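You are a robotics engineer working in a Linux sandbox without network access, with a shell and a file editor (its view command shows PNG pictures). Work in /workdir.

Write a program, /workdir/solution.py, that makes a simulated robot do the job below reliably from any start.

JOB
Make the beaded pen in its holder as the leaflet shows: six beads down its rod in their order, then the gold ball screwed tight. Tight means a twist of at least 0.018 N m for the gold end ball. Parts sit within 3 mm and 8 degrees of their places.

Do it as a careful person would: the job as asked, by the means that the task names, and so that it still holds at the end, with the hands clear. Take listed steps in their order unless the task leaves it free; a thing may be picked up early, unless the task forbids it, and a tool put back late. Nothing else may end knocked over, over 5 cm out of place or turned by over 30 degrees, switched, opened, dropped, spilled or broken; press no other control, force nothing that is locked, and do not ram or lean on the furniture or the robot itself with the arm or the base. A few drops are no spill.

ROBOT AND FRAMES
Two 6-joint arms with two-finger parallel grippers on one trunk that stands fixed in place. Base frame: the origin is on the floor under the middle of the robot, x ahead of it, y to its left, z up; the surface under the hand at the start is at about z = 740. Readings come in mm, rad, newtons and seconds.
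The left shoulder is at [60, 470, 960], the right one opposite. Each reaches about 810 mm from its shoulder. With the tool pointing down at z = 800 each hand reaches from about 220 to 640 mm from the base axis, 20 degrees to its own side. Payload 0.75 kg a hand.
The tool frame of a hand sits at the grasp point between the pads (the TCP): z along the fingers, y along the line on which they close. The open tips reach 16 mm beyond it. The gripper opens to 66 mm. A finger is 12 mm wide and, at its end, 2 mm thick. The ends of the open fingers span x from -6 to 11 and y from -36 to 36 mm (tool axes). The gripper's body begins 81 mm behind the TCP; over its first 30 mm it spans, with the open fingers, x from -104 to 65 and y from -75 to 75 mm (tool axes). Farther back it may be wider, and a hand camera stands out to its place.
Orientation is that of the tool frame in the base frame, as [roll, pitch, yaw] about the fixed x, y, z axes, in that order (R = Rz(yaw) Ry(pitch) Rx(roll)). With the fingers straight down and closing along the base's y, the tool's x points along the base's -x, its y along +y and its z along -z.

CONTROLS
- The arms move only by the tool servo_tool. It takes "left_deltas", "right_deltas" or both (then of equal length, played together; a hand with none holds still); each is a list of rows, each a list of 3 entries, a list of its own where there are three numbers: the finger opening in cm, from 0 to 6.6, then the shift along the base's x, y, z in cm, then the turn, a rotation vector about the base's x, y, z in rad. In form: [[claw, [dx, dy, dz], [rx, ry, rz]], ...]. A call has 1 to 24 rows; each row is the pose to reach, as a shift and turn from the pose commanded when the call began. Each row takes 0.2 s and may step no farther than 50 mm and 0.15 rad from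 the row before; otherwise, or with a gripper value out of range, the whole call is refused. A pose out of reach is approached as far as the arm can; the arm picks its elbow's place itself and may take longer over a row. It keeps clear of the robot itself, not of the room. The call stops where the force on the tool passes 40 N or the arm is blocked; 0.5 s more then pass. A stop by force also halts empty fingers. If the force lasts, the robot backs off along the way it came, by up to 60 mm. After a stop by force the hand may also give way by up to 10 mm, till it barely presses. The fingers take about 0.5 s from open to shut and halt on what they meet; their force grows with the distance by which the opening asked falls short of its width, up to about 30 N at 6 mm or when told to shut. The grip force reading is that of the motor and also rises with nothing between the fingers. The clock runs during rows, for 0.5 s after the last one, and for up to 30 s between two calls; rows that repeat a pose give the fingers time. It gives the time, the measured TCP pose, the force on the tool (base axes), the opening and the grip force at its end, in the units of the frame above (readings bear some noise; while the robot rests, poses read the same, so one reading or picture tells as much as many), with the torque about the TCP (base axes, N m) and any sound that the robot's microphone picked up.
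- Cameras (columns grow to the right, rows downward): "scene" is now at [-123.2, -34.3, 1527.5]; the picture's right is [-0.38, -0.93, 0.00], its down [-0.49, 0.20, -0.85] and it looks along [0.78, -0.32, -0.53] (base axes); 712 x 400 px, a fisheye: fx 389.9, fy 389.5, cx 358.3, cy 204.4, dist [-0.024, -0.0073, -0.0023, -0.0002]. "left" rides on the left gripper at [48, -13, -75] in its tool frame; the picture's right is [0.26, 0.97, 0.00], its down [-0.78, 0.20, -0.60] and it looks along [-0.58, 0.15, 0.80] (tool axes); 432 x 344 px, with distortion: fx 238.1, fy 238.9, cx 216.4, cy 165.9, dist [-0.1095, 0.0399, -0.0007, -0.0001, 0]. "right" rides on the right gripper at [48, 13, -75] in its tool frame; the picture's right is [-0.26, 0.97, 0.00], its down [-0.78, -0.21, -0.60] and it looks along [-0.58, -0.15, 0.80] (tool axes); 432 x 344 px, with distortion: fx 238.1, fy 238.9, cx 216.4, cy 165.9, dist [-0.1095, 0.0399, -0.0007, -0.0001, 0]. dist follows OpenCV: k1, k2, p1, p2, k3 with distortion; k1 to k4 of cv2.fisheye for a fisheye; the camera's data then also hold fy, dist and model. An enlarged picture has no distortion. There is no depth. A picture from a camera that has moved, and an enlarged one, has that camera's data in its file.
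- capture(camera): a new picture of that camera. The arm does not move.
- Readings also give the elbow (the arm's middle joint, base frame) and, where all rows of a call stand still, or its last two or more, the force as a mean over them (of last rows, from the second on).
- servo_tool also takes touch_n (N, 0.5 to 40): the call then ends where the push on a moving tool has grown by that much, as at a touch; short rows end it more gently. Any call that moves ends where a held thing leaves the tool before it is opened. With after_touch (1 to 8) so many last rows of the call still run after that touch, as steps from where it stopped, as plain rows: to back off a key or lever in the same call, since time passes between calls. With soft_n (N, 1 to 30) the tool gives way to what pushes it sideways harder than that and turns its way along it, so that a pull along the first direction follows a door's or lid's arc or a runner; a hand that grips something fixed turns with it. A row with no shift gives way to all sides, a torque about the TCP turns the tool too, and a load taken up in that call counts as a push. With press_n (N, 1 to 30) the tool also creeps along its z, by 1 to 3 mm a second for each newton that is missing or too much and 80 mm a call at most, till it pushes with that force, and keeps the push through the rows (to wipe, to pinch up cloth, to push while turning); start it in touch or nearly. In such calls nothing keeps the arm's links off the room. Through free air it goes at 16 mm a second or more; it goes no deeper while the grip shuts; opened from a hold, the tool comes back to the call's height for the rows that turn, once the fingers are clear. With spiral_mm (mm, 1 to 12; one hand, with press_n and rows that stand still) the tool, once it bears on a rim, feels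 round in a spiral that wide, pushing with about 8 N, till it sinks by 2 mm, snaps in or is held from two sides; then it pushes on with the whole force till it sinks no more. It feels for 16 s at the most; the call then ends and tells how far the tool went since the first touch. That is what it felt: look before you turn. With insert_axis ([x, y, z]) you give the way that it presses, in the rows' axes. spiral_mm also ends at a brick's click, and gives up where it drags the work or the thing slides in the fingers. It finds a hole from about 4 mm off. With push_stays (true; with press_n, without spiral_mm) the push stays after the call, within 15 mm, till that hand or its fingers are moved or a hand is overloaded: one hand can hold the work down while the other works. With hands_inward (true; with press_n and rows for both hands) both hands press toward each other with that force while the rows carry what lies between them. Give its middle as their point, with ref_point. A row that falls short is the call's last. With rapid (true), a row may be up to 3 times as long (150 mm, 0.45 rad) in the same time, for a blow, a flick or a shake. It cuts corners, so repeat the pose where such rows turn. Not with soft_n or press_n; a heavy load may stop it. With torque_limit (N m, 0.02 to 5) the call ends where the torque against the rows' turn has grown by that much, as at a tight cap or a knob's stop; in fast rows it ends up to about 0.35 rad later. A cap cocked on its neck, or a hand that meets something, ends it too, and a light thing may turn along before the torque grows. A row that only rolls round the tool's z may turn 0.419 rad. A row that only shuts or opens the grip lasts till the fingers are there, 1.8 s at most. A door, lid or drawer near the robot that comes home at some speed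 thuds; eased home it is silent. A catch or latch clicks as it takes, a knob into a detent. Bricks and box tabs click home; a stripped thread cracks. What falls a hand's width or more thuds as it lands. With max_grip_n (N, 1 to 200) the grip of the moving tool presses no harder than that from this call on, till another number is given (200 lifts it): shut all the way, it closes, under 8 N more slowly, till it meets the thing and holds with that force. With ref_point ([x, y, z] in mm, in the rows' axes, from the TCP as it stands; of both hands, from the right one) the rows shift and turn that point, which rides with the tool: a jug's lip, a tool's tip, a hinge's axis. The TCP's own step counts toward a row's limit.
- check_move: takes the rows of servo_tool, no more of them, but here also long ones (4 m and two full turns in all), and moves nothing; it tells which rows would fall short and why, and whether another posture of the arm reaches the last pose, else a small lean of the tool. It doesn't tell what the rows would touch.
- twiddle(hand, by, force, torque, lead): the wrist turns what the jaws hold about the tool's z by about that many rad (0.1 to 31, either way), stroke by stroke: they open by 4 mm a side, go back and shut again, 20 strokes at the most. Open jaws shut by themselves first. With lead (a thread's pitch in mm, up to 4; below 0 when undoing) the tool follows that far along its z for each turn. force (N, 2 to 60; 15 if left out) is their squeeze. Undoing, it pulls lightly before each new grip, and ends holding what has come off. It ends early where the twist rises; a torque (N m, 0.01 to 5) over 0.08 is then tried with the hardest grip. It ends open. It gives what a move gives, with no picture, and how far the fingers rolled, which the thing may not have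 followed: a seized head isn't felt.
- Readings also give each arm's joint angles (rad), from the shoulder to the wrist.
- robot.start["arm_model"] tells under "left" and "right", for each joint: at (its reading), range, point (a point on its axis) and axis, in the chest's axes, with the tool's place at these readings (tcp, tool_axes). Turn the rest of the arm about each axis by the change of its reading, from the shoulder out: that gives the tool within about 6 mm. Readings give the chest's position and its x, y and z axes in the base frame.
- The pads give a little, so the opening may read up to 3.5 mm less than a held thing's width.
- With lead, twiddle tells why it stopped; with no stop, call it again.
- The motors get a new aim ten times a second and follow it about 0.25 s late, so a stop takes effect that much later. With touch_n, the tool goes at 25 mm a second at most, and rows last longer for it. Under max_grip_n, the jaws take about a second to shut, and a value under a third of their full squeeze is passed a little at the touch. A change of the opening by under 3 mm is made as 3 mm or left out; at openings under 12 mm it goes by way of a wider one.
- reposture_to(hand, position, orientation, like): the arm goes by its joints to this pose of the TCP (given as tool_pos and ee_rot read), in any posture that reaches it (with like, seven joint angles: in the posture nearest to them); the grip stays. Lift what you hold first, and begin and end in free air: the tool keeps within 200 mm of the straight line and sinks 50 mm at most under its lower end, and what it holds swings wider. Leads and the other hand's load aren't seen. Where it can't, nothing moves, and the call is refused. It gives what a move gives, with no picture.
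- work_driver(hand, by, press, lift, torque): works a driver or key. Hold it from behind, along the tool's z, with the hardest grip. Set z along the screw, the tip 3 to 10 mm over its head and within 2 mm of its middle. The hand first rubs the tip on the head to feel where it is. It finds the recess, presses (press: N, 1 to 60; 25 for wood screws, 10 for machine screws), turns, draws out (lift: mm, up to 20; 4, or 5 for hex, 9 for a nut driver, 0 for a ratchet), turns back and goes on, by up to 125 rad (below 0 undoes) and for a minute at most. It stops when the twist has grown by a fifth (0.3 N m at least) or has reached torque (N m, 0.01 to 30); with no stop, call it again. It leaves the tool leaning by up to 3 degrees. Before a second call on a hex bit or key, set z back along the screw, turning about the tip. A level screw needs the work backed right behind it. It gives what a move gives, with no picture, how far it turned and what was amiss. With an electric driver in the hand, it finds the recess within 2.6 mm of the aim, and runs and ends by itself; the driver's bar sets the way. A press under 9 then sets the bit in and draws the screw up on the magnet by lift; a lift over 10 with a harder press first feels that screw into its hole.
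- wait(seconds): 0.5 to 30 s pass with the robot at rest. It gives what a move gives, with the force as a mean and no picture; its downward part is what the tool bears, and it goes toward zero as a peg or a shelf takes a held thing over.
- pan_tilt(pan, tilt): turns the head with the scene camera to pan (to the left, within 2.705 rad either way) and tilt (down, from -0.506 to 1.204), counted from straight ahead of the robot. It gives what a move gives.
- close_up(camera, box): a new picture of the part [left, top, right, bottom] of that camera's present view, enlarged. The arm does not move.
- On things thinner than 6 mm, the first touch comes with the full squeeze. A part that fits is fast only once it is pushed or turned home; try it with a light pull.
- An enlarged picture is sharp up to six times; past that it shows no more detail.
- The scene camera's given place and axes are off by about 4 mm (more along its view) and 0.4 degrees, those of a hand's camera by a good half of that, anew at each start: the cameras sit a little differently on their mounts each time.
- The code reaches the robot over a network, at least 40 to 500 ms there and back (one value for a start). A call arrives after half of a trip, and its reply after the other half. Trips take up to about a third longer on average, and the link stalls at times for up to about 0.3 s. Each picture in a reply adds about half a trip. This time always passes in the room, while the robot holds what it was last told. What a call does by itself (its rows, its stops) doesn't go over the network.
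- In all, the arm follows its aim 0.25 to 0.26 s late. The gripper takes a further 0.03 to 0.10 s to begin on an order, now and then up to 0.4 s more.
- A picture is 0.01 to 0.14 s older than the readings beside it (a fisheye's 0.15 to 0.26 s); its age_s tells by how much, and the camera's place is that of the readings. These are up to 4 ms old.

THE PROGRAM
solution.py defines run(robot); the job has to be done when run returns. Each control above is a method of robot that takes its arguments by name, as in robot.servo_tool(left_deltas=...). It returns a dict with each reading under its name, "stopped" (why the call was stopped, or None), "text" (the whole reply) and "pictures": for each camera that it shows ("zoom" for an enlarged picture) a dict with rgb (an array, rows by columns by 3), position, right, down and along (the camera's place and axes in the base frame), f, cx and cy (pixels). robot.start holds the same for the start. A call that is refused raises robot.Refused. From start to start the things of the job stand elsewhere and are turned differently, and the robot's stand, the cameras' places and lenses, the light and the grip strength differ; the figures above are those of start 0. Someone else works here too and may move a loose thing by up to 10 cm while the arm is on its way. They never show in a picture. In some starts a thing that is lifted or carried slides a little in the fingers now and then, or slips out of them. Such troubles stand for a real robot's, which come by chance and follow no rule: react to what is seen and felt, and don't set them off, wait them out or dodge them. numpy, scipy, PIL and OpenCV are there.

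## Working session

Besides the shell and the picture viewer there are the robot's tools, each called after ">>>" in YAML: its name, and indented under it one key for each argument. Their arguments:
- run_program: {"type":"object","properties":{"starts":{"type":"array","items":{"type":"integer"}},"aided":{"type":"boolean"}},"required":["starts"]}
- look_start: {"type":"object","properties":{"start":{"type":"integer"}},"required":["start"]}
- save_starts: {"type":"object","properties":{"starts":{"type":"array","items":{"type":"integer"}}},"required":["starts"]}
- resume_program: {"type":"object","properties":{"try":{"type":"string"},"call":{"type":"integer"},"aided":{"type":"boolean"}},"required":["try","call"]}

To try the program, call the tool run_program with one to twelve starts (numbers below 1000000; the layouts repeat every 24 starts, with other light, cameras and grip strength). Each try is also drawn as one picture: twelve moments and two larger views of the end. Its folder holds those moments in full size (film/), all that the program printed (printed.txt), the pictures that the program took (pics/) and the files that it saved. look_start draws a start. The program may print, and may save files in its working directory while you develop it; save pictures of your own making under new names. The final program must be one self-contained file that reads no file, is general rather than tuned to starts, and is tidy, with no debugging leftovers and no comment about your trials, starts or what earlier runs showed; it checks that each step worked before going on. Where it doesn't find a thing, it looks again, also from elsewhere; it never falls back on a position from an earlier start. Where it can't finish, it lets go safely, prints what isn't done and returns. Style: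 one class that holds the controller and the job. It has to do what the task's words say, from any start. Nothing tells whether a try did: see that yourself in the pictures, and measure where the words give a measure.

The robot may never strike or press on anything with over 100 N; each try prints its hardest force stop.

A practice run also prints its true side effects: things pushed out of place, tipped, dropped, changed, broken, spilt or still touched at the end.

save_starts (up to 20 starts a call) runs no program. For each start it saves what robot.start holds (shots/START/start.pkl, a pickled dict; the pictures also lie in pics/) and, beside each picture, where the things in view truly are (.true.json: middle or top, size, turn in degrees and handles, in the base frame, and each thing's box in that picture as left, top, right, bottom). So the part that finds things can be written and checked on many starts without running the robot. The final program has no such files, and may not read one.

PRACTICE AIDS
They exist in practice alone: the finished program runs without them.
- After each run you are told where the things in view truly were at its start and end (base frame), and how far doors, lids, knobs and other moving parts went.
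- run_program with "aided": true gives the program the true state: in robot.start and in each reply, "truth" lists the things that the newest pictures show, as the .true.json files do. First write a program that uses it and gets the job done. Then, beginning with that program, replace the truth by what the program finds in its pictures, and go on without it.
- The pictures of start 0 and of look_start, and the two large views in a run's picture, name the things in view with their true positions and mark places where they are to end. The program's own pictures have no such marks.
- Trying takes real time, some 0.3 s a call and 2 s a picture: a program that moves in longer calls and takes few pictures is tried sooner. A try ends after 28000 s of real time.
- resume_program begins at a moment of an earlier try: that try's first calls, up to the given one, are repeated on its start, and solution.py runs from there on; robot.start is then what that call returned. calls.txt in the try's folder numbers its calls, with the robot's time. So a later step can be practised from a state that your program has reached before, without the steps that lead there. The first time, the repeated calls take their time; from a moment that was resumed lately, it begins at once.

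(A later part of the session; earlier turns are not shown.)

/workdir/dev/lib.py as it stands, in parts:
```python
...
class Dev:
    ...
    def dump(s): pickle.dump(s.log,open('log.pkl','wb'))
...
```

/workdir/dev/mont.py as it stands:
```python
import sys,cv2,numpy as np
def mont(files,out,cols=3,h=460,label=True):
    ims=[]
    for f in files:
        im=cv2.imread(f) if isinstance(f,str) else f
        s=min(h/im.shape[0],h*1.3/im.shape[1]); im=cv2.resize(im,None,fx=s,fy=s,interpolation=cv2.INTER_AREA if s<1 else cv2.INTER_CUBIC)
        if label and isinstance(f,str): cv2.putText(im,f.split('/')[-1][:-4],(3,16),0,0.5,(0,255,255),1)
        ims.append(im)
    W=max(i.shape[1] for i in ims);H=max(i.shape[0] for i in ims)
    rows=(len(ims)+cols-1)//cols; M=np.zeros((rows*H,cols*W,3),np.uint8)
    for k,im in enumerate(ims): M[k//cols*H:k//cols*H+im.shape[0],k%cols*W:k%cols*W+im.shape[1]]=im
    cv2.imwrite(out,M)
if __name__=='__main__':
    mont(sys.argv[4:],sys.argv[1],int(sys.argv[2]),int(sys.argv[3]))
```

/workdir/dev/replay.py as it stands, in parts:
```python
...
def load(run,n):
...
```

```bash
cd /workdir; for s in 22 46 70 94 118 142 166 214 204 213; do echo == $s; grep -E "BOARD" runs/042_start$s/log.txt | awk '{printf "%s %s %s %s %s %s | ", $5,$6,$7,$8,$9,$10}'; echo; done; grep -E "plan_grasp|RAISE|track|recog|= lower|= survey" runs/042_start142/log.txt | cut -c1-190 | sed -n 1,75p
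```

```text
== 22
pink [228 3] [-2.9 2.0 1.4] | pink [9 184] [-1.9 0.9 4.0] | pink [30 327] [-2.6 1.4 11.2] | pink [51 419] [-3.1 0.9 19.0] | pink [86 1193] [-1.8 1.0 35.1] | 
== 46
pink [381 1] [-4.0 1.3 3.0] | pink [18 276] [-3.0 1.0 3.6] | pink [34 407] [-4.4 1.6 9.6] | pink [43 340] [-2.0 1.3 19.3] | pink [96 1077] [-3.1 1.5 33.9] | 
== 70
pink [538 6] [-1.3 0.7 5.8] | pink [5 15] [-0.1 1.4 5.7] | pink [12 17] [-0.9 2.8 11.7] | pink [14 17] [-2.5 4.1 19.5] | pink [17 206] [-0.8 2.0 35.3] | 
== 94
pink [247 0] [-3.0 1.0 1.6] | pink [10 237] [-3.8 1.3 0.9] | pink [26 384] [-4.8 1.0 8.1] | pink [64 313] [-2.1 -0.2 19.1] | pink [91 668] [-4.7 1.3 30.9] | 
== 118
pink [394 4] [-2.6 1.8 3.9] | pink [0 62] [0.8 -0.3 7.7] | pink [5 207] [-1.4 1.3 12.3] | pink [7 334] [-2.0 1.5 20.3] | pink [25 410] [0.7 0.0 36.2] | 
== 142
pink [667 7] [-1.8 1.2 6.6] | pink [60 125] [-1.2 0.5 3.1] | pink [90 262] [-2.5 2.3 7.4] | pink [145 558] [-2.8 1.5 16.8] | pink [139 906] [-2.2 1.6 30.5] | 
== 166
pink [198 2] [-1.4 1.3 2.5] | pink [11 225] [-1.9 0.9 3.3] | pink [35 372] [-2.2 1.8 10.1] | pink [55 553] [-3.0 1.2 19.8] | pink [97 1287] [-2.1 1.9 32.9] | 
== 214
pink [407 4] [-3.6 2.2 3.5] | pink [1 136] [0.5 0.2 7.3] | pink [1 203] [-2.4 2.8 10.4] | pink [2 384] [-1.3 3.1 20.5] | pink [56 569] [-0.5 3.1 35.1] | 
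== 204
blac [17 45] [-3.2 -1.2 4.9] | blac [16 251] [-2.1 -0.8 12.7] | blac [17 513] [-0.5 -0.0 20.7] | blac [27 797] [-3.8 -1.1 33.7] | yell [0 207] [1.6 0.5 9.8] | yell [1 403] [-1.8 -1.2 13.4] | yell [9 1043] [-3.0 -2.0 22.1] | yell [8 1842] [-0.3 -0.2 39.2] | 
== 213
blac [91 272] [-2.3 -1.8 2.0] | blac [216 817] [-3.1 -3.0 7.5] | blac [244 1522] [-2.1 -1.1 18.2] | blac [138 2651] [-1.9 -2.2 31.9] | yell [0 162] [1.0 -0.1 10.9] | yell [2 180] [-0.4 0.2 14.5] | yell [8 804] [0.3 -1.0 27.1] | yell [17 858] [-0.2 -0.6 41.1] | 
  18   12.1 = survey pen=[472.0 -38.0] boards=[([510.0, 168.0], 12), ([442.0, -232.0], -14)] gree[463 -266 768]0.83 blac[475 -215 763]0.81 red [403 -277 766]0.81 blue[532 199 766]0.75 purp[4
  38   46.8  = survey pen=[472.0 -38.0] boards=[([510.0, 168.0], 12), ([442.0, -232.0], -14)] gree[464 -266 768]0.83 blac[475 -215 763]0.81 red [403 -277 766]0.81 blue[532 199 766]0.76 purp[
  38   46.8   = plan_grasp left heading=-120 radial=-39 tilt=37 op=38.1 merit=23.8
  41   57.0   recog #5 pink d=[-2.7 -1.1 -6.5] tool=[19.1 -3.5 70.8] axis=[-2.2 -3.0]+ sc=0.62 hole=0.77 0.2s
  43   59.0    track #6 pink d=[-1.4 -1.4 1.2] tool=[8.7 0.3 24.5] axis=[-1.9 -2.4]+ sc=0.64 hole=0.69 0.1s
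  50   66.0    track #7 pink d=[-0.7 -0.2 0.2] tool=[2.0 1.0 10.8] axis=[-1.7 -2.0]+ sc=0.65 hole=0.76 0.1s
  58   75.2     = lower went=[1.2 0.1 -0.2] F=[-2.2 1.0 2.2] tip=[491.6 114.4 757.8]
  65   85.3     = lower went=[4.2 -2.1 -11.6] F=[-1.8 3.3 5.4] tip=[494.7 112.0 746.4]
  66  116.0    RAISE RuntimeError('the part was jammed on a peg')
  66  116.0   RAISE RuntimeError('the part was jammed on a peg')
  66  116.0  RAISE RuntimeError('the part was jammed on a peg')
  70  122.0  = survey pen=[472.0 -38.0] boards=[([518.0, 166.0], 4), ([442.0, -232.0], -14)] gree[464 -266 768]0.83 blac[475 -215 763]0.81 red [403 -277 766]0.81 blue[543 194 765]0.79 purp[4
  70  122.0   = plan_grasp left heading=-38 radial=-35 tilt=32 op=38.1 merit=23.1
  73  131.5   recog #10 pink d=[-3.6 -8.4 2.5] tool=[15.3 -9.9 63.8] axis=[-26.0 -36.5]- sc=0.64 hole=0.65 1.8s
  73  131.5   = plan_grasp left heading=-126 radial=-35 tilt=-15 op=34.1 merit=20.9
  76  140.5   recog #11 pink NONE
  77  140.5   recog #12 pink d=[2.4 -6.2 3.6] tool=[-7.7 4.4 62.8] axis=[-26.0 -37.4]+ sc=0.68 hole=0.72 0.5s
  79  143.3    track #13 pink NONE
  79  143.3    RAISE RuntimeError('the part is no longer where it was seen')
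  79  143.3   RAISE RuntimeError('the part is no longer where it was seen')
  79  143.3  RAISE RuntimeError('the part is no longer where it was seen')
  83  149.6  = survey pen=[472.0 -38.0] boards=[([518.0, 166.0], 4), ([442.0, -232.0], -14)] gree[464 -266 768]0.83 red [403 -277 766]0.81 blac[475 -215 763]0.81 blue[543 194 765]0.79 purp[4
  83  149.6   = plan_grasp left heading=-0 radial=-35 tilt=32 op=38.1 merit=23.0
  86  159.4   recog #14 pink d=[-2.0 -12.6 4.6] tool=[18.2 -11.5 59.1] axis=[-25.7 -36.8]- sc=0.49 hole=0.59 1.8s
  86  159.4   = plan_grasp left heading=-126 radial=-35 tilt=-15 op=34.1 merit=16.7
  89  169.4   recog #15 pink NONE
  90  169.4   recog #16 pink d=[2.2 -6.2 3.8] tool=[-6.7 6.5 58.6] axis=[-25.5 -37.6]+ sc=0.68 hole=0.66 0.5s
  92  172.1    track #17 pink NONE
  92  172.1    RAISE RuntimeError('the part is no longer where it was seen')
  92  172.1   RAISE RuntimeError('the part is no longer where it was seen')
  92  172.1  RAISE RuntimeError('the part is no longer where it was seen')
  96  178.3  = survey pen=[472.0 -38.0] boards=[([518.0, 166.0], 4), ([442.0, -232.0], -14)] gree[464 -266 768]0.83 red [403 -277 766]0.81 blac[475 -215 763]0.80 blue[543 194 765]0.79 purp[4
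  96  178.3   = plan_grasp left heading=52 radial=-35 tilt=37 op=31.1 merit=20.7
  99  188.6   recog #18 pink d=[1.2 -10.2 5.3] tool=[21.6 -6.6 54.8] axis=[-26.6 -36.1]- sc=0.40 hole=0.69 2.0s
  99  188.6   = plan_grasp left heading=-127 radial=-35 tilt=-15 op=34.1 merit=13.2
 103  200.2   recog #19 pink NONE
 104  200.2   recog #20 pink d=[2.4 -6.1 3.8] tool=[-6.2 4.4 59.8] axis=[-25.6 -37.7]+ sc=0.68 hole=0.74 0.6s
 106  202.9    track #21 pink NONE
 106  202.9    RAISE RuntimeError('the part is no longer where it was seen')
 106  202.9   RAISE RuntimeError('the part is no longer where it was seen')
 106  202.9  RAISE RuntimeError('the part is no longer where it was seen')
 110  209.2  = survey pen=[472.0 -38.0] boards=[([518.0, 166.0], 4), ([442.0, -232.0], -14)] gree[464 -266 768]0.82 blac[475 -215 763]0.81 red [403 -277 766]0.81 blue[543 194 765]0.79 purp[4
 110  209.2   = plan_grasp left heading=-75 radial=-35 tilt=37 op=34.1 merit=19.8
 113  218.7   recog #22 pink d=[-4.5 -3.4 -2.8] tool=[22.0 -7.6 67.6] axis=[-22.8 -61.2]+ sc=0.56 hole=0.08 1.8s
 113  218.7   = plan_grasp left heading=-129 radial=-35 tilt=-36 op=31.1 merit=13.6
 116  227.0   recog #23 pink NONE
 117  227.0   recog #24 pink d=[1.8 -9.9 6.0] tool=[-15.4 8.1 53.8] axis=[-26.7 -37.8]- sc=0.62 hole=0.63 2.0s
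 117  227.0   = plan_grasp left heading=-126 radial=-35 tilt=-15 op=34.1 merit=9.3
 120  234.5   recog #25 pink NONE
 121  234.5   recog #26 pink d=[2.4 -6.2 3.8] tool=[-6.0 6.9 61.0] axis=[-25.9 -37.5]+ sc=0.67 hole=0.71 0.6s
 123  237.3    track #27 pink NONE
 123  237.3    RAISE RuntimeError('the part is no longer where it was seen')
 123  237.3   RAISE RuntimeError('the part is no longer where it was seen')
 123  237.3  RAISE RuntimeError('the part is no longer where it was seen')
 127  243.5  = survey pen=[472.0 -38.0] boards=[([518.0, 166.0], 4), ([442.0, -232.0], -14)] gree[464 -266 768]0.84 blac[475 -215 763]0.81 red [403 -277 766]0.81 blue[543 194 765]0.78 purp[4
 127  243.5   = plan_grasp left heading=-38 radial=-35 tilt=32 op=38.1 merit=19.1
 130  253.3   recog #28 pink d=[-3.3 -8.5 2.4] tool=[15.3 -10.4 62.4] axis=[-26.1 -36.5]- sc=0.63 hole=0.67 1.7s
 130  253.3   = plan_grasp left heading=-126 radial=-35 tilt=-36 op=31.1 merit=5.5
 133  261.9   recog #29 pink NONE
 134  261.9   recog #30 pink d=[1.7 -9.8 5.6] tool=[-13.0 7.9 51.6] axis=[-26.8 -37.9]+ sc=0.61 hole=0.64 0.5s
 136  264.7    track #31 pink NONE
 136  264.7    RAISE RuntimeError('the part is no longer where it was seen')
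 136  264.7   RAISE RuntimeError('the part is no longer where it was seen')
 136  264.7  RAISE RuntimeError('the part is no longer where it was seen')
 140  271.0  = survey pen=[472.0 -38.0] boards=[([518.0, 166.0], 4), ([442.0, -232.0], -14)] gree[464 -266 768]0.83 red [403 -277 766]0.81 blac[475 -215 763]0.81 blue[543 194 765]0.79 purp[4
 140  271.0   = plan_grasp left heading=-0 radial=-35 tilt=32 op=38.1 merit=19.0
 143  280.0   recog #32 pink d=[-2.1 -12.6 4.4] tool=[17.1 -14.7 57.2] axis=[-25.6 -37.0]- sc=0.52 hole=0.68 1.8s
 143  280.0   = plan_grasp left heading=-126 radial=-35 tilt=-15 op=31.1 merit=4.7
 146  289.7   recog #33 pink NONE
 147  289.7   recog #34 pink d=[2.1 -6.3 3.9] tool=[-5.1 6.4 59.4] axis=[-26.1 -37.5]+ sc=0.70 hole=0.73 0.5s
 149  292.3    track #35 pink NONE
 149  292.3    RAISE RuntimeError('the part is no longer where it was seen')
 149  292.3   RAISE RuntimeError('the part is no longer where it was seen')
 149  292.3  RAISE RuntimeError('the part is no longer where it was seen')
 153  298.7  = survey pen=[472.0 -38.0] boards=[([518.0, 166.0], 4), ([442.0, -232.0], -14)] gree[463 -266 768]0.83 blac[475 -215 763]0.81 red [403 -277 766]0.81 blue[543 194 765]0.78 purp[4
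```

```bash
cd /workdir && ls runs/042_start142/dbg | tr '\n' ' ' | cut -c1-900; python dev/mont.py /tmp/m.png 4 330 $(ls runs/042_start142/dbg/{010,011,012,013,014,018,022,024}_*.jpg); grep -E "truth|pink@" runs/042_start142/log.txt | sed -n 1,8p | cut -c1-200; grep -E "plan_grasp|RAISE|track|recog" runs/042_start142/log.txt | cut -c1-190 | sed -n 70,90p; sed -n 1,346p dev/parts/2_vision.py | grep -n "^def "
```

```text
001.pkl 001_22_rod.jpg 002.pkl 002_24_rod.jpg 003.pkl 003_31_rod.jpg 004.pkl 004_33_rod.jpg 005.pkl 005_41_recog_pink.jpg 006.pkl 006_43_track_pink.jpg 007.pkl 007_50_track_pink.jpg 008.pkl 009.pkl 010.pkl 010_73_recog_pink.jpg 011.pkl 011_76_recog_pink.jpg 012.pkl 012_77_recog_pink.jpg 013.pkl 013_79_track_pink.jpg 014.pkl 014_86_recog_pink.jpg 015.pkl 015_89_recog_pink.jpg 016.pkl 016_90_recog_pink.jpg 017.pkl 017_92_track_pink.jpg 018.pkl 018_99_recog_pink.jpg 019.pkl 019_103_recog_pink.jpg 020.pkl 020_104_recog_pink.jpg 021.pkl 021_106_track_pink.jpg 022.pkl 022_113_recog_pink.jpg 023.pkl 023_116_recog_pink.jpg 024.pkl 024_117_recog_pink.jpg 025.pkl 025_120_recog_pink.jpg 026.pkl 026_121_recog_pink.jpg 027.pkl 027_123_track_pink.jpg 028.pkl 028_130_recog_pink.jpg 029.pkl 029_133_recog_pink.jpg 030.pkl 030_134_recog_pink.jpg 031.pkl 031_136_track_pink.jpg 032.pkl 032_143_recog_pink.jp
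  38   46.8  = is_on pink False pink@38:[495.0, 113.0, 770.0] t0 y137
  54   69.3    BOARD #9 pink [667 7] [-1.8 1.2 6.6] pink@54:[492.0, 115.0, 777.0] t1 y130 blue@54:[541.0, 196.0, 768.0] t3 y-83
  70  122.0  = is_on pink False pink@70:[518.0, 142.0, 764.0] t135 y130
  83  149.6  = is_on pink False pink@83:[518.0, 142.0, 764.0] t135 y130
  96  178.3  = is_on pink False pink@96:[518.0, 142.0, 764.0] t135 y130
 110  209.2  = is_on pink False pink@110:[518.0, 142.0, 764.0] t135 y130
 127  243.5  = is_on pink False pink@127:[518.0, 142.0, 764.0] t135 y130
 140  271.0  = is_on pink False pink@140:[518.0, 142.0, 764.0] t135 y130
 160  318.5   = plan_grasp left heading=-133 radial=-35 tilt=15 op=38.1 merit=4.5
 163  327.0   recog #39 pink d=[1.3 -1.9 -1.2] tool=[8.2 3.4 62.3] axis=[-25.1 -36.7]- sc=0.45 hole=0.00 1.6s
 165  330.3    track #40 pink d=[-1.1 -1.1 0.1] tool=[5.5 -0.0 29.2] axis=[-25.7 -37.2]- sc=0.37 hole=0.00 0.1s
 167  331.9    track #41 pink d=[-0.7 -0.6 -0.3] tool=[1.7 0.4 10.8] axis=[-25.7 -37.1]- sc=0.65 hole=0.00 0.1s
 178  340.6   track #50 pink d=[-0.5 -0.1 0.5] tool=[1.0 -0.3 5.5] axis=[-29.8 -32.1]- sc=0.52 hole=0.00 0.1s
 178  340.6   recog #51 pink d=[-0.4 -0.2 0.5] tool=[1.0 -0.2 5.5] axis=[-30.0 -32.0]- sc=0.53 hole=0.00 1.6s
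 195  367.4   = plan_grasp right heading=60 radial=58 tilt=22 op=38.1 merit=24.6
 198  377.7   recog #52 pink d=[-1.9 2.3 4.0] tool=[13.4 3.7 62.0] axis=[1.1 -0.6]+ sc=0.57 hole=0.51 0.3s
 200  379.8    track #53 pink d=[0.4 -1.0 -0.9] tool=[10.7 1.8 27.6] axis=[0.7 -1.3]+ sc=0.59 hole=0.71 0.1s
 204  383.6    track #54 pink d=[0.1 -1.1 0.1] tool=[5.4 0.2 10.6] axis=[0.6 -1.5]+ sc=0.66 hole=0.74 0.1s
 208  388.3   track #55 pink d=[-0.6 -1.0 0.2] tool=[4.5 0.0 9.4] axis=[0.1 -1.4]+ sc=0.77 hole=0.74 0.1s
 217  399.2    track #58 pink d=[0.0 -0.0 -0.1] tool=[4.5 0.0 9.4] axis=[-0.0 -0.2]+ sc=0.79 hole=0.68 0.1s
 223  406.7   track #60 pink d=[0.1 0.0 -0.1] tool=[4.5 -0.0 9.5] axis=[0.2 -0.5]+ sc=0.76 hole=0.64 0.1s
5:def camera_axes(pic):
9:def mounted(pic, mount, p, R):
14:def project(pic, points):
26:def ray(pic, u):
32:def at_height(origin, direction, z):
36:def sample(image, u, border=cv2.BORDER_REPLICATE):
42:def develop(pic, covers=()):
54:def facing(pic, centre, scale, span, up=None):
66:def likeness(tone, colour):
80:def grain(view, faint):
90:def stencil(points, values):
99:def match(field, points, normals, weights):
106:def pixels(view):
110:def within(view, radius):
114:def outline(pic, corners, count):
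127:def edges(pic, u, normals, reach, colour=None):
144:def visible(pic, u):
148:def leverage(pic, points, normals, pivot):
157:def consensus(J, offsets, merits, width, stiffness, rest, draws=1):
172:def mouth(part, centre, axis, radius=MOUTH_RADIUS):
180:def candidates(pic, part, centre, span, R=None, depth=0.2, least=0.1):
203:def fit(pic, part, centre, R, freedom=0.3):
229:def hole_direction(pic, part, centre):
242:def track(pic, part, centre, R, span, freedom=0.3):
250:def round_about(direction):
254:def recognise(pic, part, centre, span, axis=UP):
279:def last_bead(pic, centre, span):
285:def rod_merit(view, r, length, slant):
304:def sight_rod(pic, tip, axis, bare, span):
332:def locate_rod(sightings, tip, axis, doubt):
```

View /tmp/m.png

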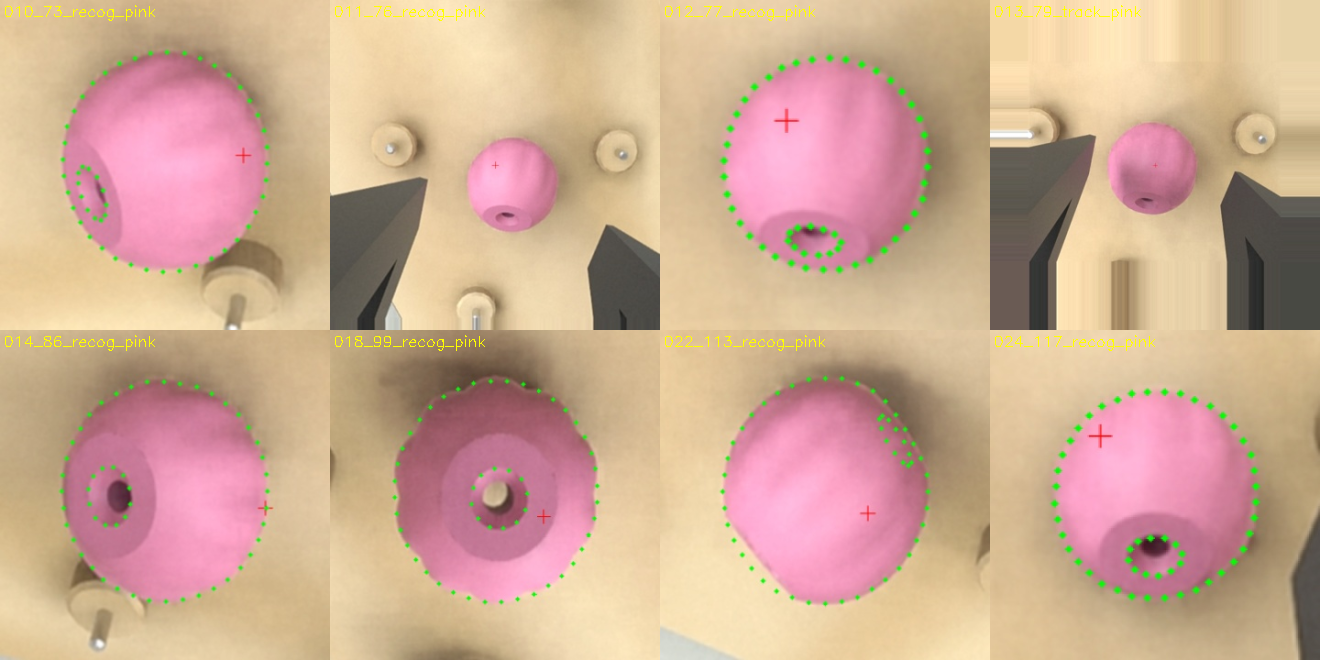

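```bash
cd /workdir && sed -n 42,100p dev/parts/2_vision.py; sed -n 180,283p dev/parts/2_vision.py; cat dev/replay.py; grep -n "colour\|WOOD\|HOLDER =" dev/parts/1_head.py; grep -n "bead\|ball" dev/parts/1_head.py | head -20; ls dev/bench*; ls -d runs/*/dbg | wc -l
```

```text
def develop(pic, covers=()):
    """Adds "tone", the colours relative to the grey table, and "clear", which is 0 on the covering bodies."""
    rgb = cv2.GaussianBlur(pic["rgb"].astype(np.float32), (0, 0), 0.7) + 2
    clear = np.ones(rgb.shape[:2], np.float32)
    for corners in covers:
        cv2.fillConvexPoly(clear, cv2.convexHull(np.round(project(pic, corners)).astype(np.int32)), 0)
    some = rgb[::4, ::4][clear[::4, ::4] > 0]
    grey = some[(np.ptp(some, axis=1) < 0.13 * some.sum(1)) & (some.sum(1) > 210)]
    white = np.median(grey, 0) if len(grey) > 100 else np.float32([140, 133, 118])
    return dict(pic, tone=rgb / white, clear=cv2.erode(clear, np.ones((7, 7))))


def facing(pic, centre, scale, span, up=None):
    """The picture as a camera aimed straight at the centre would show it, with scale pixels to the mm."""
    along = unit(centre - pic["position"])
    down = unit(across(pic["down"] if up is None else -up, along))
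    half = int(scale * span)
    view = dict(position=pic["position"], right=np.cross(down, along), down=down, along=along, cx=half, cy=half,
                f=scale * np.linalg.norm(centre - pic["position"]))
    u = project(pic, pic["position"] + 100 * ray(view, pixels(view)))
    smooth = cv2.GaussianBlur(pic["tone"], (0, 0), max(0.5 * pic["f"] / view["f"], 0.3))
    return dict(view, tone=sample(smooth, u), clear=sample(pic["clear"], u, cv2.BORDER_CONSTANT))


def likeness(tone, colour):
    """From 0 to 1, how well each pixel has the colour; paler or deeper tints of it count too."""
    shade = tone.mean(-1)
    off = tone[..., :2] / (3 * shade[..., None]) - colour.tint
    hue = np.array(colour.tint) - 1 / 3
    if np.linalg.norm(hue) > 0.05:
        deeper = off @ unit(hue)
        off = off - (deeper * np.where(deeper > 0, 0.75, 0.45))[..., None] * unit(hue)
    else:
        off[..., 0] *= np.where(off[..., 0] < 0, 0.45, 1)  # greys look bluish in a picture that is mostly wood
    lit = np.clip((shade - colour.shade[0]) / 0.1 + 1, 0, 1) * np.clip((colour.shade[1] - shade) / 0.1, 0, 1)
    return (np.exp(-0.5 * (off**2).sum(-1) / 0.025**2) * lit).astype(np.float32)


def grain(view, faint):
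    """Edge directions as the cosine and sine of their doubled angle, faded where an edge is faint."""
    root = np.sqrt(view["tone"])
    root -= 0.9 * cv2.GaussianBlur(root, (0, 0), 3)
    gx, gy = cv2.Sobel(root, cv2.CV_32F, 1, 0) / 8, cv2.Sobel(root, cv2.CV_32F, 0, 1) / 8
    xx, yy, xy = (gx * gx).sum(2), (gy * gy).sum(2), (gx * gy).sum(2)
    weight = view["clear"] / (xx + yy + faint**2)
    return (xx - yy) * weight, 2 * xy * weight


def stencil(points, values):
    """A filter kernel that holds the values at the points."""
    k = int(np.abs(points).max()) + 4
    kernel = np.zeros((2 * k + 1, 2 * k + 1, values.shape[1]), np.float32)
    x, y = np.round(points + k).astype(int).T
    np.add.at(kernel, (y, x), values)
    return cv2.GaussianBlur(kernel, (0, 0), 0.9)


def match(field, points, normals, weights):
    """For each place in the picture, how well its edges run along an outline laid there."""
def candidates(pic, part, centre, span, R=None, depth=0.2, least=0.1):
    """The likeliest places of a part within span of the line of sight to centre, the best first.

    Its distance may differ by the share depth. Without its axes R the part is sought as a ball.
    """
    scale = 2.5
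    view = facing(pic, centre, scale, span + 16)
    field, like = grain(view, 0.008), likeness(view["tone"], part) * view["clear"]
    points, normals = CIRCLE * part.size * scale, CIRCLE
    if R is not None:
        points, normals = outline(view, centre + part.vertices @ R.T, 90)
        points = project(view, points) - view["cx"]
    area, found = within(view, span * scale), []
    for zoom in np.exp(np.linspace(-depth, depth, 2 * int(np.ceil(depth / 0.05)) + 1)):
        k = int(np.abs(points).max() * zoom)
        inside = np.zeros((2 * k + 1,) * 2, np.float32)
        cv2.fillConvexPoly(inside, np.int32(np.round(0.8 * zoom * points + k)), 1)
        merit = match(field, points * zoom, normals, 1 / 90) * cv2.filter2D(like, -1, inside / inside.sum()) * area
        _, top, _, u = cv2.minMaxLoc(merit)
        found.append((top, view["position"] + ray(view, u) * view["f"] / scale / zoom))
    return [place for top, place in sorted(found, key=lambda f: -f[0]) if top > least]


def fit(pic, part, centre, R, freedom=0.3):
    """Moves the part's model until its silhouette and the rim of its hole lie on the picture's edges.

    score and hole tell which share of the two lies on an edge; freedom is how far R may be wrong.
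    """
    scale = pic["f"] / ((centre - pic["position"]) @ pic["along"])
    first = centre, R
    for reach, draws in ((1.6, 60), (1.0, 60), (0.4, 1)):
        points, normals = outline(pic, centre + part.vertices @ R.T, 72)
        steps = edges(pic, project(pic, points), normals, max(reach * scale, 2), part)
        toward = R[:, 2] @ unit(pic["position"] - centre)
        if toward < -0.3 or toward > 0.3 and part is not PARTS[BALL]:
            rim, rim_normals = outline(pic, mouth(part, centre, R[:, 2] * np.sign(toward)), 24)
            steps = np.concatenate([steps, edges(pic, project(pic, rim), rim_normals, max(reach * scale / 2, 2))], 1)
            points, normals = np.r_[points, rim], np.r_[normals, rim_normals]
        stiffness, rest = 0.5 / np.repeat([15, freedom], 3) ** 2, np.r_[first[0] - centre, rotvec(first[1] @ R.T)]
        x, good = consensus(leverage(pic, points, normals, centre), *steps, 0.2 + 0.05 * (1 + reach) * scale,
                            stiffness, rest, draws)
        centre, R = centre + x[:3], Rotation.from_rotvec(x[3:]).as_matrix() @ R
    seen = visible(pic, project(pic, points[:72]))
    seen = seen / max(seen.sum(), 30)
    colour = likeness(sample(pic["tone"], project(pic, centre + 0.7 * (points[:72] - centre))), part) @ seen
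    score = (0.7 * good[:72] @ seen + 0.3 * good[:72].mean()) * min(colour / 0.33, 1)
    return Record(centre=centre, R=R, axis=R[:, 2], score=score, hole=good[72:].sum() / 24)


def hole_direction(pic, part, centre):
    """The direction from the part's middle in which the rim of a hole shows best."""
    k = np.arange(5000) + 0.5
    z = 1 - k / 2500
    axes = np.c_[np.sqrt(1 - z * z) * np.cos(k * 2.39996), np.sqrt(1 - z * z) * np.sin(k * 2.39996), z]
    axes = axes[axes @ unit(pic["position"] - centre) > 0.3]
    light = np.log(pic["tone"].mean(2))
    rings = [project(pic, mouth(part, centre, axes, MOUTH_RADIUS + more)) for more in (-0.4, 0.4, 1.0)]
    inner, outer, beyond = (sample(light, ring) for ring in rings)
    contrast = np.sqrt(np.abs(inner - outer) + 0.01) - np.sqrt(np.abs(beyond - outer) + 0.01)
    return axes[(contrast * visible(pic, rings[2])).mean(1).argmax()]


def track(pic, part, centre, R, span, freedom=0.3):
    """The pose of a part that should lie within span of centre, turned about as R; None if it doesn't show."""
    starts = candidates(pic, part, centre, span, R, depth=span / np.linalg.norm(centre - pic["position"]))
    fits = [fit(pic, part, start, R, freedom=freedom) for start in (centre, *starts[:2])]
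    best = max(fits, key=lambda f: f.score + f.hole)
    return best if best.score > 0.35 and np.linalg.norm(best.centre - centre) < span + 3 else None


def round_about(direction):
    return unit(np.c_[CIRCLE[::15], np.full(6, 3)]) @ frame(direction).T


def recognise(pic, part, centre, span, axis=UP):
    """The pose of a part within span of centre, whichever way it is turned; None if it doesn't show."""
    starts = candidates(pic, part, centre, span, frame(axis))[:3] + candidates(pic, part, centre, span)[:2]
    if not starts:
        return None
    spins = [turn("z", a) for a in ((0, 0.26, 0.52) if part.sides == 8 else (0,))]

    def merit(f):
        """A hole that shows counts for a pose; a bead's hole that should show and doesn't counts against it."""
        due = np.interp(abs(f.axis @ unit(pic["position"] - f.centre)), (0.3, 0.5), (0, part is not PARTS[BALL]))
        return f.score + max(f.hole - 0.3, due * (f.hole - 0.3)) + 0.1 * (f.axis @ axis > 0.96)

    def best_fit(middles, axes, *rivals):
        fits = [fit(pic, part, m, frame(a) @ spin) for m, a, spin in product(middles, axes, spins)]
        return max([*rivals, *fits], key=merit)

    best = best_fit(starts, [axis])
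    if best.score < 0.55 or best.hole < 0.5:
        middle = best.centre if best.score > 0.4 else starts[0]
        for guess in (-hole_direction(pic, part, middle), *round_about(axis), *np.c_[CIRCLE[::8], np.zeros(12)]):
            best = best_fit([middle, *candidates(pic, part, middle, 6, frame(guess))[:1]], [guess], best)
        best = best_fit([best.centre], round_about(best.axis), best)
    return best if best.score > 0.35 else None


def last_bead(pic, centre, span):
    """The middle of the bead that tops the full stack, or None if it doesn't show within span of centre."""
    seen = track(pic, PARTS[LAST_BEAD], centre, np.eye(3), span, freedom=0.05)
    return seen.centre if seen else None

"""load pictures that wrap.py kept"""
import sys,pickle,glob; sys.path.insert(0,'/workdir/dev')
import numpy as np,cv2
import job
from job import *
np.set_printoptions(linewidth=200,precision=2,suppress=True)
def load(run,n):
    kind,p,a=pickle.load(open(f'/workdir/runs/{run}/dbg/{n:03d}.pkl' if isinstance(n,int) else n,'rb'))
    p['rgb']=cv2.imdecode(p.pop('png'),1)[:,:,::-1].copy(); clear=cv2.imdecode(p.pop('clear'),0).astype(np.float32)
    q=develop(p)
    # same white as in the run
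    rgb=cv2.GaussianBlur(p['rgb'].astype(np.float32),(0,0),0.7)+2
    some=rgb[::4,::4][cv2.dilate(clear,np.ones((7,7)))[::4,::4]>0]
    grey=some[(np.ptp(some,axis=1)<0.13*some.sum(1))&(some.sum(1)>210)]
    white=np.median(grey,0) if len(grey)>100 else np.float32([140,133,118])
    q['tone']=rgb/white; q['clear']=clear; q['white']=white
    return kind,q,a
def pt(u,k): return tuple(np.round((np.asarray(u)+.5)*k-.5).astype(int))
def overlay(p,part,fits,c,r=18,size=480,gamma=.85):
    k=3; im=cv2.resize((255*np.clip(p['rgb']/np.percentile(p['rgb'],99.5),0,1)**gamma).astype(np.uint8),None,fx=k,fy=k,interpolation=cv2.INTER_CUBIC)
    for f,col in zip(fits,((0,255,0),(255,0,0),(0,0,255))):
        if f is None: continue
        for u in project(p,outline(p,f.centre+part.vertices@f.R.T,60)[0]): cv2.circle(im,pt(u,k),2,col,-1)
        ax=f.R[:,2]*np.sign(f.R[:,2]@(p['position']-f.centre))
        for u in project(p,mouth(part,f.centre,ax)): cv2.circle(im,pt(u,k),2,col,-1)
    s=int(k*r*p['f']/((c-p['position'])@p['along'])); im=cv2.getRectSubPix(im,(2*s,2*s),tuple(float(x) for x in project(p,c)*k))
    return cv2.resize(im,(size,size),interpolation=cv2.INTER_AREA)[:,:,::-1].copy()
42:WOOD = Record(tint=(0.425, 0.338), shade=(0.7, 1.8))
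44:HOLDER = Record(tint=(0.433, 0.317), shade=(0.2, 0.62))
1:"""Threads six beads on the rod of a pen that stands in its holder, and screws the gold end ball on.
27:SPIN_POINT = np.array([1.0, 0.0, 11.0])  # the same for screwing: near the roll's axis, the tips clear of the beads
39:STUB, SEATED, SCREWED = 14.5, 20.5, 16.5  # above the last bead's middle: the rod's end, the loose and the tight ball
40:TURNING_GRIP = 10  # N; fingers that slip round the ball with this grip twist it by some 0.05 N m
64:LAST_BEAD, BALL = "purple round bead", "gold end ball"
66:    "white round bead": solid(ROUND, (0.335, 0.330), shade=(0.5, 3.0)),
67:    "teal faceted bead": solid(FACETED, (0.150, 0.421), sides=8),
68:    "black flat bead": solid(FLAT, (0.339, 0.327), shade=(0.0, 0.5)),
69:    "pink ribbed bead": solid(RIBBED, (0.439, 0.238)),
70:    "yellow flat bead": solid(FLAT, (0.486, 0.406)),
75:    "blue faceted bead": solid(FACETED, (0.205, 0.282), sides=8),
76:    "red round bead": solid(ROUND, (0.572, 0.206)),
77:    "green ribbed bead": solid(RIBBED, (0.272, 0.469)),
236:    """A part's axis in the tool frame. Of a bead, whose ends are alike, it is the end that points to the wrist."""
dev/bench_all.py
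dev/bench_held.py
dev/bench_on.py
dev/bench_rod.py
101
```

```bash
cd /workdir && cat > /tmp/w.py <<'E'
import sys; sys.path.insert(0,'/workdir/dev')
from replay import *
for n in (1,2,3,4,5,6,7,10,11,12,13,14,52,53,54,55,58):
    kind,p,a=load('042_start142',n)
    rgb=cv2.GaussianBlur(p['rgb'].astype(np.float32),(0,0),0.7)+2
    some=rgb[::4,::4][p['clear'][::4,::4]>0]
    g=(np.ptp(some,axis=1)<0.13*some.sum(1))&(some.sum(1)>210)
    w=p['white']
    print(n,kind,w,(w/w.sum()*1000).round(),g.sum(),len(some))
E
python /tmp/w.py; cat dev/bench_all.py; ls -d runs/*/dbg | awk -F/ '{print $2}' | tr '\n' ' '; ls runs/*/dbg/*.pkl | wc -l
```

```text
1 rod [189.91 193.14 183.42] [335. 341. 324.] 6121 7187
2 rod [214.84 218.7  208.35] [335. 341. 325.] 7335 8243
3 rod [205.05 209.45 193.49] [337. 344. 318.] 6531 7128
4 rod [213.15 217.23 199.48] [338. 345. 317.] 7257 8098
5 recog [192.96 195.09 186.27] [336. 340. 324.] 6058 8619
6 track [225.19 225.27 214.98] [338. 339. 323.] 4092 7937
7 track [205.78 207.61 200.02] [335. 338. 326.] 2793 7259
10 recog [203.83 196.96 166.38] [359. 347. 293.] 3636 8686
11 recog [228.16 201.72 157.8 ] [388. 343. 269.] 3824 7554
12 recog [218.84 204.7  174.53] [366. 342. 292.] 4861 7118
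13 track [201.96 176.94 138.24] [391. 342. 267.] 1924 7197
14 recog [211.31 200.59 164.29] [367. 348. 285.] 3087 8686
52 recog [200.61 203.61 190.84] [337. 342. 321.] 7967 8486
53 track [194.44 196.77 184.57] [338. 342. 321.] 6603 7808
54 track [163.32 165.86 156.96] [336. 341. 323.] 5308 7335
55 track [216.53 220.15 205.65] [337. 343. 320.] 4559 5953
58 track [212.33 216.92 198.99] [338. 345. 317.] 5238 7065
"""old against new on every kept picture"""
import sys,re,time; sys.path.insert(0,'/workdir/dev')
from replay import *
import job_old as old
from bench_held import RUNS
def run(kinds,runs=RUNS):
  T=[0,0]; rows=[]
  for run in runs:
    for f in sorted(glob.glob(f'/workdir/runs/{run}/dbg/*.pkl')):
        n=int(f[-7:-4]); kind=pickle.load(open(f,'rb'))[0]
        if kind not in kinds: continue
        kind,p,a=load(run,n)
        if 'tool' not in p: continue
        r=[]
        for i,m in enumerate((old,job)):
            t=time.time()
            if kind=='rod': r.append(m.sight_rod(p,*a))
            else: r.append(getattr(m,{'recog':'recognise'}.get(kind,kind))(p,m.PARTS[a[0]],a[1],*a[2],**a[3]))
            T[i]+=time.time()-t
        o,w=r; tag=f'{run[-1]}#{n}'
        if (o is None)!=(w is None): print(tag,kind,'old',o is not None,'new',w is not None)
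        elif o is None: pass
        elif kind=='rod':
            d=np.linalg.norm(o.sight-w.sight)*120; an=np.degrees(angle(o.normal,w.normal)); rows.append((d,an))
            if d>.25 or (an>.8 and o.length>12): print(tag,'rod',round(d,2),round(an,1),round(o.length))
        else:
            d=np.linalg.norm(o.centre-w.centre); an=np.degrees(angle(o.axis,w.axis)); an=min(an,180-an); rows.append((d,an,o.score,w.score,o.hole,w.hole))
            if d>2.5 or an>8 or w.score<.55: print(tag,kind,a[0][:4],f'{d:.1f} {an:.0f} sc {o.score:.2f}>{w.score:.2f} hole {o.hole:.2f}>{w.hole:.2f}')
  print(kinds,len(rows),np.mean(rows,0),'time',np.array(T)/len(rows))
if __name__=='__main__': run(sys.argv[1].split(','))
021_start2 025_start2 026_start0 026_start3 026_start5 026_start7 027_start1 027_start10 027_start11 027_start2 027_start4 027_start6 027_start8 027_start9 029_start0 029_start1 029_start11 029_start2 029_start3 029_start5 029_start7 029_start9 030_start24 030_start25 030_start26 030_start27 030_start28 030_start29 030_start30 030_start31 030_start32 030_start33 030_start34 030_start35 031_start36 031_start37 031_start38 031_start39 031_start40 031_start41 031_start42 031_start43 032_start11 032_start26 032_start40 032_start60 032_start61 032_start62 032_start63 032_start65 032_start66 032_start67 033_start48 033_start49 033_start50 033_start53 033_start84 033_start85 033_start86 033_start87 033_start88 033_start89 033_start90 033_start91 036_start118 036_start22 036_start46 036_start70 036_start94 038_start118 038_start142 038_start166 038_start190 038_start22 038_start46 038_start70 038_start94 039_start22 039_start46 039_start70 039_start94 040_start118 040_start142 040_start20 040_start21 040_start22 040_start23 040_start46 040_start70 040_start94 040_start97 042_start118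 042_start142 042_start166 042_start204 042_start213 042_start214 042_start22 042_start46 042_start70 042_start94 10170
```

```bash
cd /workdir && cat > /tmp/w.py <<'E'
import sys,json,glob; sys.path.insert(0,'/workdir/dev')
import numpy as np,cv2
np.set_printoptions(linewidth=200)
for run in sorted(glob.glob('runs/041_start*')):
    L={'S':[],'l':[],'r':[]}; last='l'
    for f in sorted(glob.glob(run+'/pics/*_zoom.png')):
        im=cv2.imread(f)[:,:,::-1]; j=json.load(open(f[:-3]+'json'))
        rgb=im.astype(np.float32)[::4,::4]+2; some=rgb.reshape(-1,3)
        g=some[(np.ptp(some,axis=1)<0.13*some.sum(1))&(some.sum(1)>210)]
        w=np.median(g,0) if len(g)>100 else np.full(3,np.nan)
        L['S' if im.shape[0]==712 else 'l'].append(((w[0]-w[2])/w.sum()*1000,w.sum()))
    S=np.array(L['S']); H=np.array(L['l'])
    print(run[-3:],'scene',np.nanpercentile(S[:,0],[0,50,100]).round(),'hand first',H[:12,0].round(),'all',np.nanpercentile(H[:,0],[0,10,50,90,100]).round(),'nan',np.isnan(H[:,0]).sum(),'bright',np.nanpercentile(H[:,1],[0,50,100]).round())
E
python /tmp/w.py
```

```text
204 scene [58. 61. 69.] hand first [105. 102. 118. 119. 102.  94. 101. 102. 103. 103. 100. 103.] all [ 89.  97.  99. 104. 119.] nan 0 bright [268. 428. 516.]
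205 scene [57. 59. 61.] hand first [37. 36. 36. 39. 36. 36. 25. 26. 26. 28. 26. 71.] all [22. 23. 25. 36. 71.] nan 0 bright [275. 421. 570.]
206 scene [21. 21. 25.] hand first [33. 34. 37. 33. 35. 34. 35. 35. 42. 35. 33. 34.] all [28. 33. 34. 36. 51.] nan 0 bright [355. 572. 664.]
207 scene [64. 68. 71.] hand first [66. 62. 68. 69. 59. 58. 53. 57. 59. 68. 65. 65.] all [50. 57. 60. 64. 75.] nan 0 bright [343. 505. 617.]
208 scene [68. 72. 78.] hand first [52. 52. 61. 54. 48. 44. 48. 43. 48. 47. 44. 46.] all [36. 43. 45. 51. 70.] nan 0 bright [229. 414. 477.]
209 scene [10. 13. 14.] hand first [15. 17. 34. 32. 18. 19. 26. 28. 27. 24. 23. 26.] all [15. 17. 19. 27. 34.] nan 0 bright [297. 465. 577.]
210 scene [30. 34. 35.] hand first [50. 54. 50. 50. 48. 48. 35. 35. 36. 39. 37. 33.] all [33. 37. 46. 49. 57.] nan 0 bright [312. 479. 577.]
211 scene [23. 28. 31.] hand first [42. 40. 66. 67. 37. 35. 49. 51. 56. 62. 60. 53.] all [31. 37. 50. 56. 69.] nan 0 bright [313. 480. 562.]
212 scene [35. 40. 41.] hand first [61. 62. 74. 74. 60. 55. 60. 60. 66. 72. 75. 75.] all [51. 56. 58. 61. 94.] nan 0 bright [313. 556. 642.]
213 scene [2. 4. 7.] hand first [19. 18.  0. -3. 18. 19.  2.  2. 52. 13.  2.  0.] all [-4. 14. 20. 22. 52.] nan 0 bright [338. 495. 562.]
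214 scene [25. 27. 28.] hand first [59. 61. 57. 55. 57. 59. 49. 52. 52. 47. 48. 46.] all [46. 49. 50. 58. 68.] nan 0 bright [338. 525. 612.]
215 scene [-4. -2.  2.] hand first [-37.  -7.  12.  11. -28. -27.  12.  15.  10.   8.  13.  14.] all [-51.   6.  13.  15.  89.] nan 0 bright [287. 464. 536.]
```

```bash
cd /workdir && cat > /tmp/w2.py <<'E'
import sys; sys.path.insert(0,'/workdir/dev')
from replay import *
out=[]
for run in sorted(glob.glob('/workdir/runs/0[34]*/dbg')):
    run=run.split('/')[3]; W={}
    for f in sorted(glob.glob(f'/workdir/runs/{run}/dbg/*.pkl')):
        n=int(f[-7:-4])
        kind,p,a=pickle.load(open(f,'rb'))
        if 'tool' not in p: continue
        rgb=cv2.imdecode(p['png'],1)[:,:,::-1].astype(np.float32); rgb=cv2.GaussianBlur(rgb,(0,0),0.7)+2; clear=cv2.imdecode(p['clear'],0)
        some=rgb[::4,::4][cv2.dilate(clear,np.ones((7,7)))[::4,::4]>0]
        grey=some[(np.ptp(some,axis=1)<0.13*some.sum(1))&(some.sum(1)>210)]
        white=np.median(grey,0) if len(grey)>100 else np.float32([140,133,118])
        hand='l' if ((p['position']-p['tool'][0])@p['tool'][1])[1]<0 else 'r'
        out.append((run,n,kind,hand,white,len(grey),a[0] if isinstance(a[0],str) else ''))
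pickle.dump(out,open('/tmp/whites.pkl','wb'))
import collections
G=collections.defaultdict(list)
for o in out: G[o[0],o[3]].append(o)
dev=[]
for k,v in G.items():
    T=np.array([o[4]/o[4].sum() for o in v]); m=np.median(T,0)
    for o,t in zip(v,T): dev.append((np.linalg.norm((t-m)[:2]),o[5]<=100,(t-m)[0]-(t-m)[2]))
dev=np.array(dev); print(len(dev),np.percentile(dev[:,0],[50,90,95,99,100])*1000,dev[:,1].sum(),np.percentile(dev[:,2],[0,1,5,50,95,99,100])*1000)
E
python /tmp/w2.py
```

```text
7751 [ 0.54  2.93  4.88 15.1  55.26] 6.0 [-65.51  -7.38  -2.91   0.     8.6   26.48 117.92]
```

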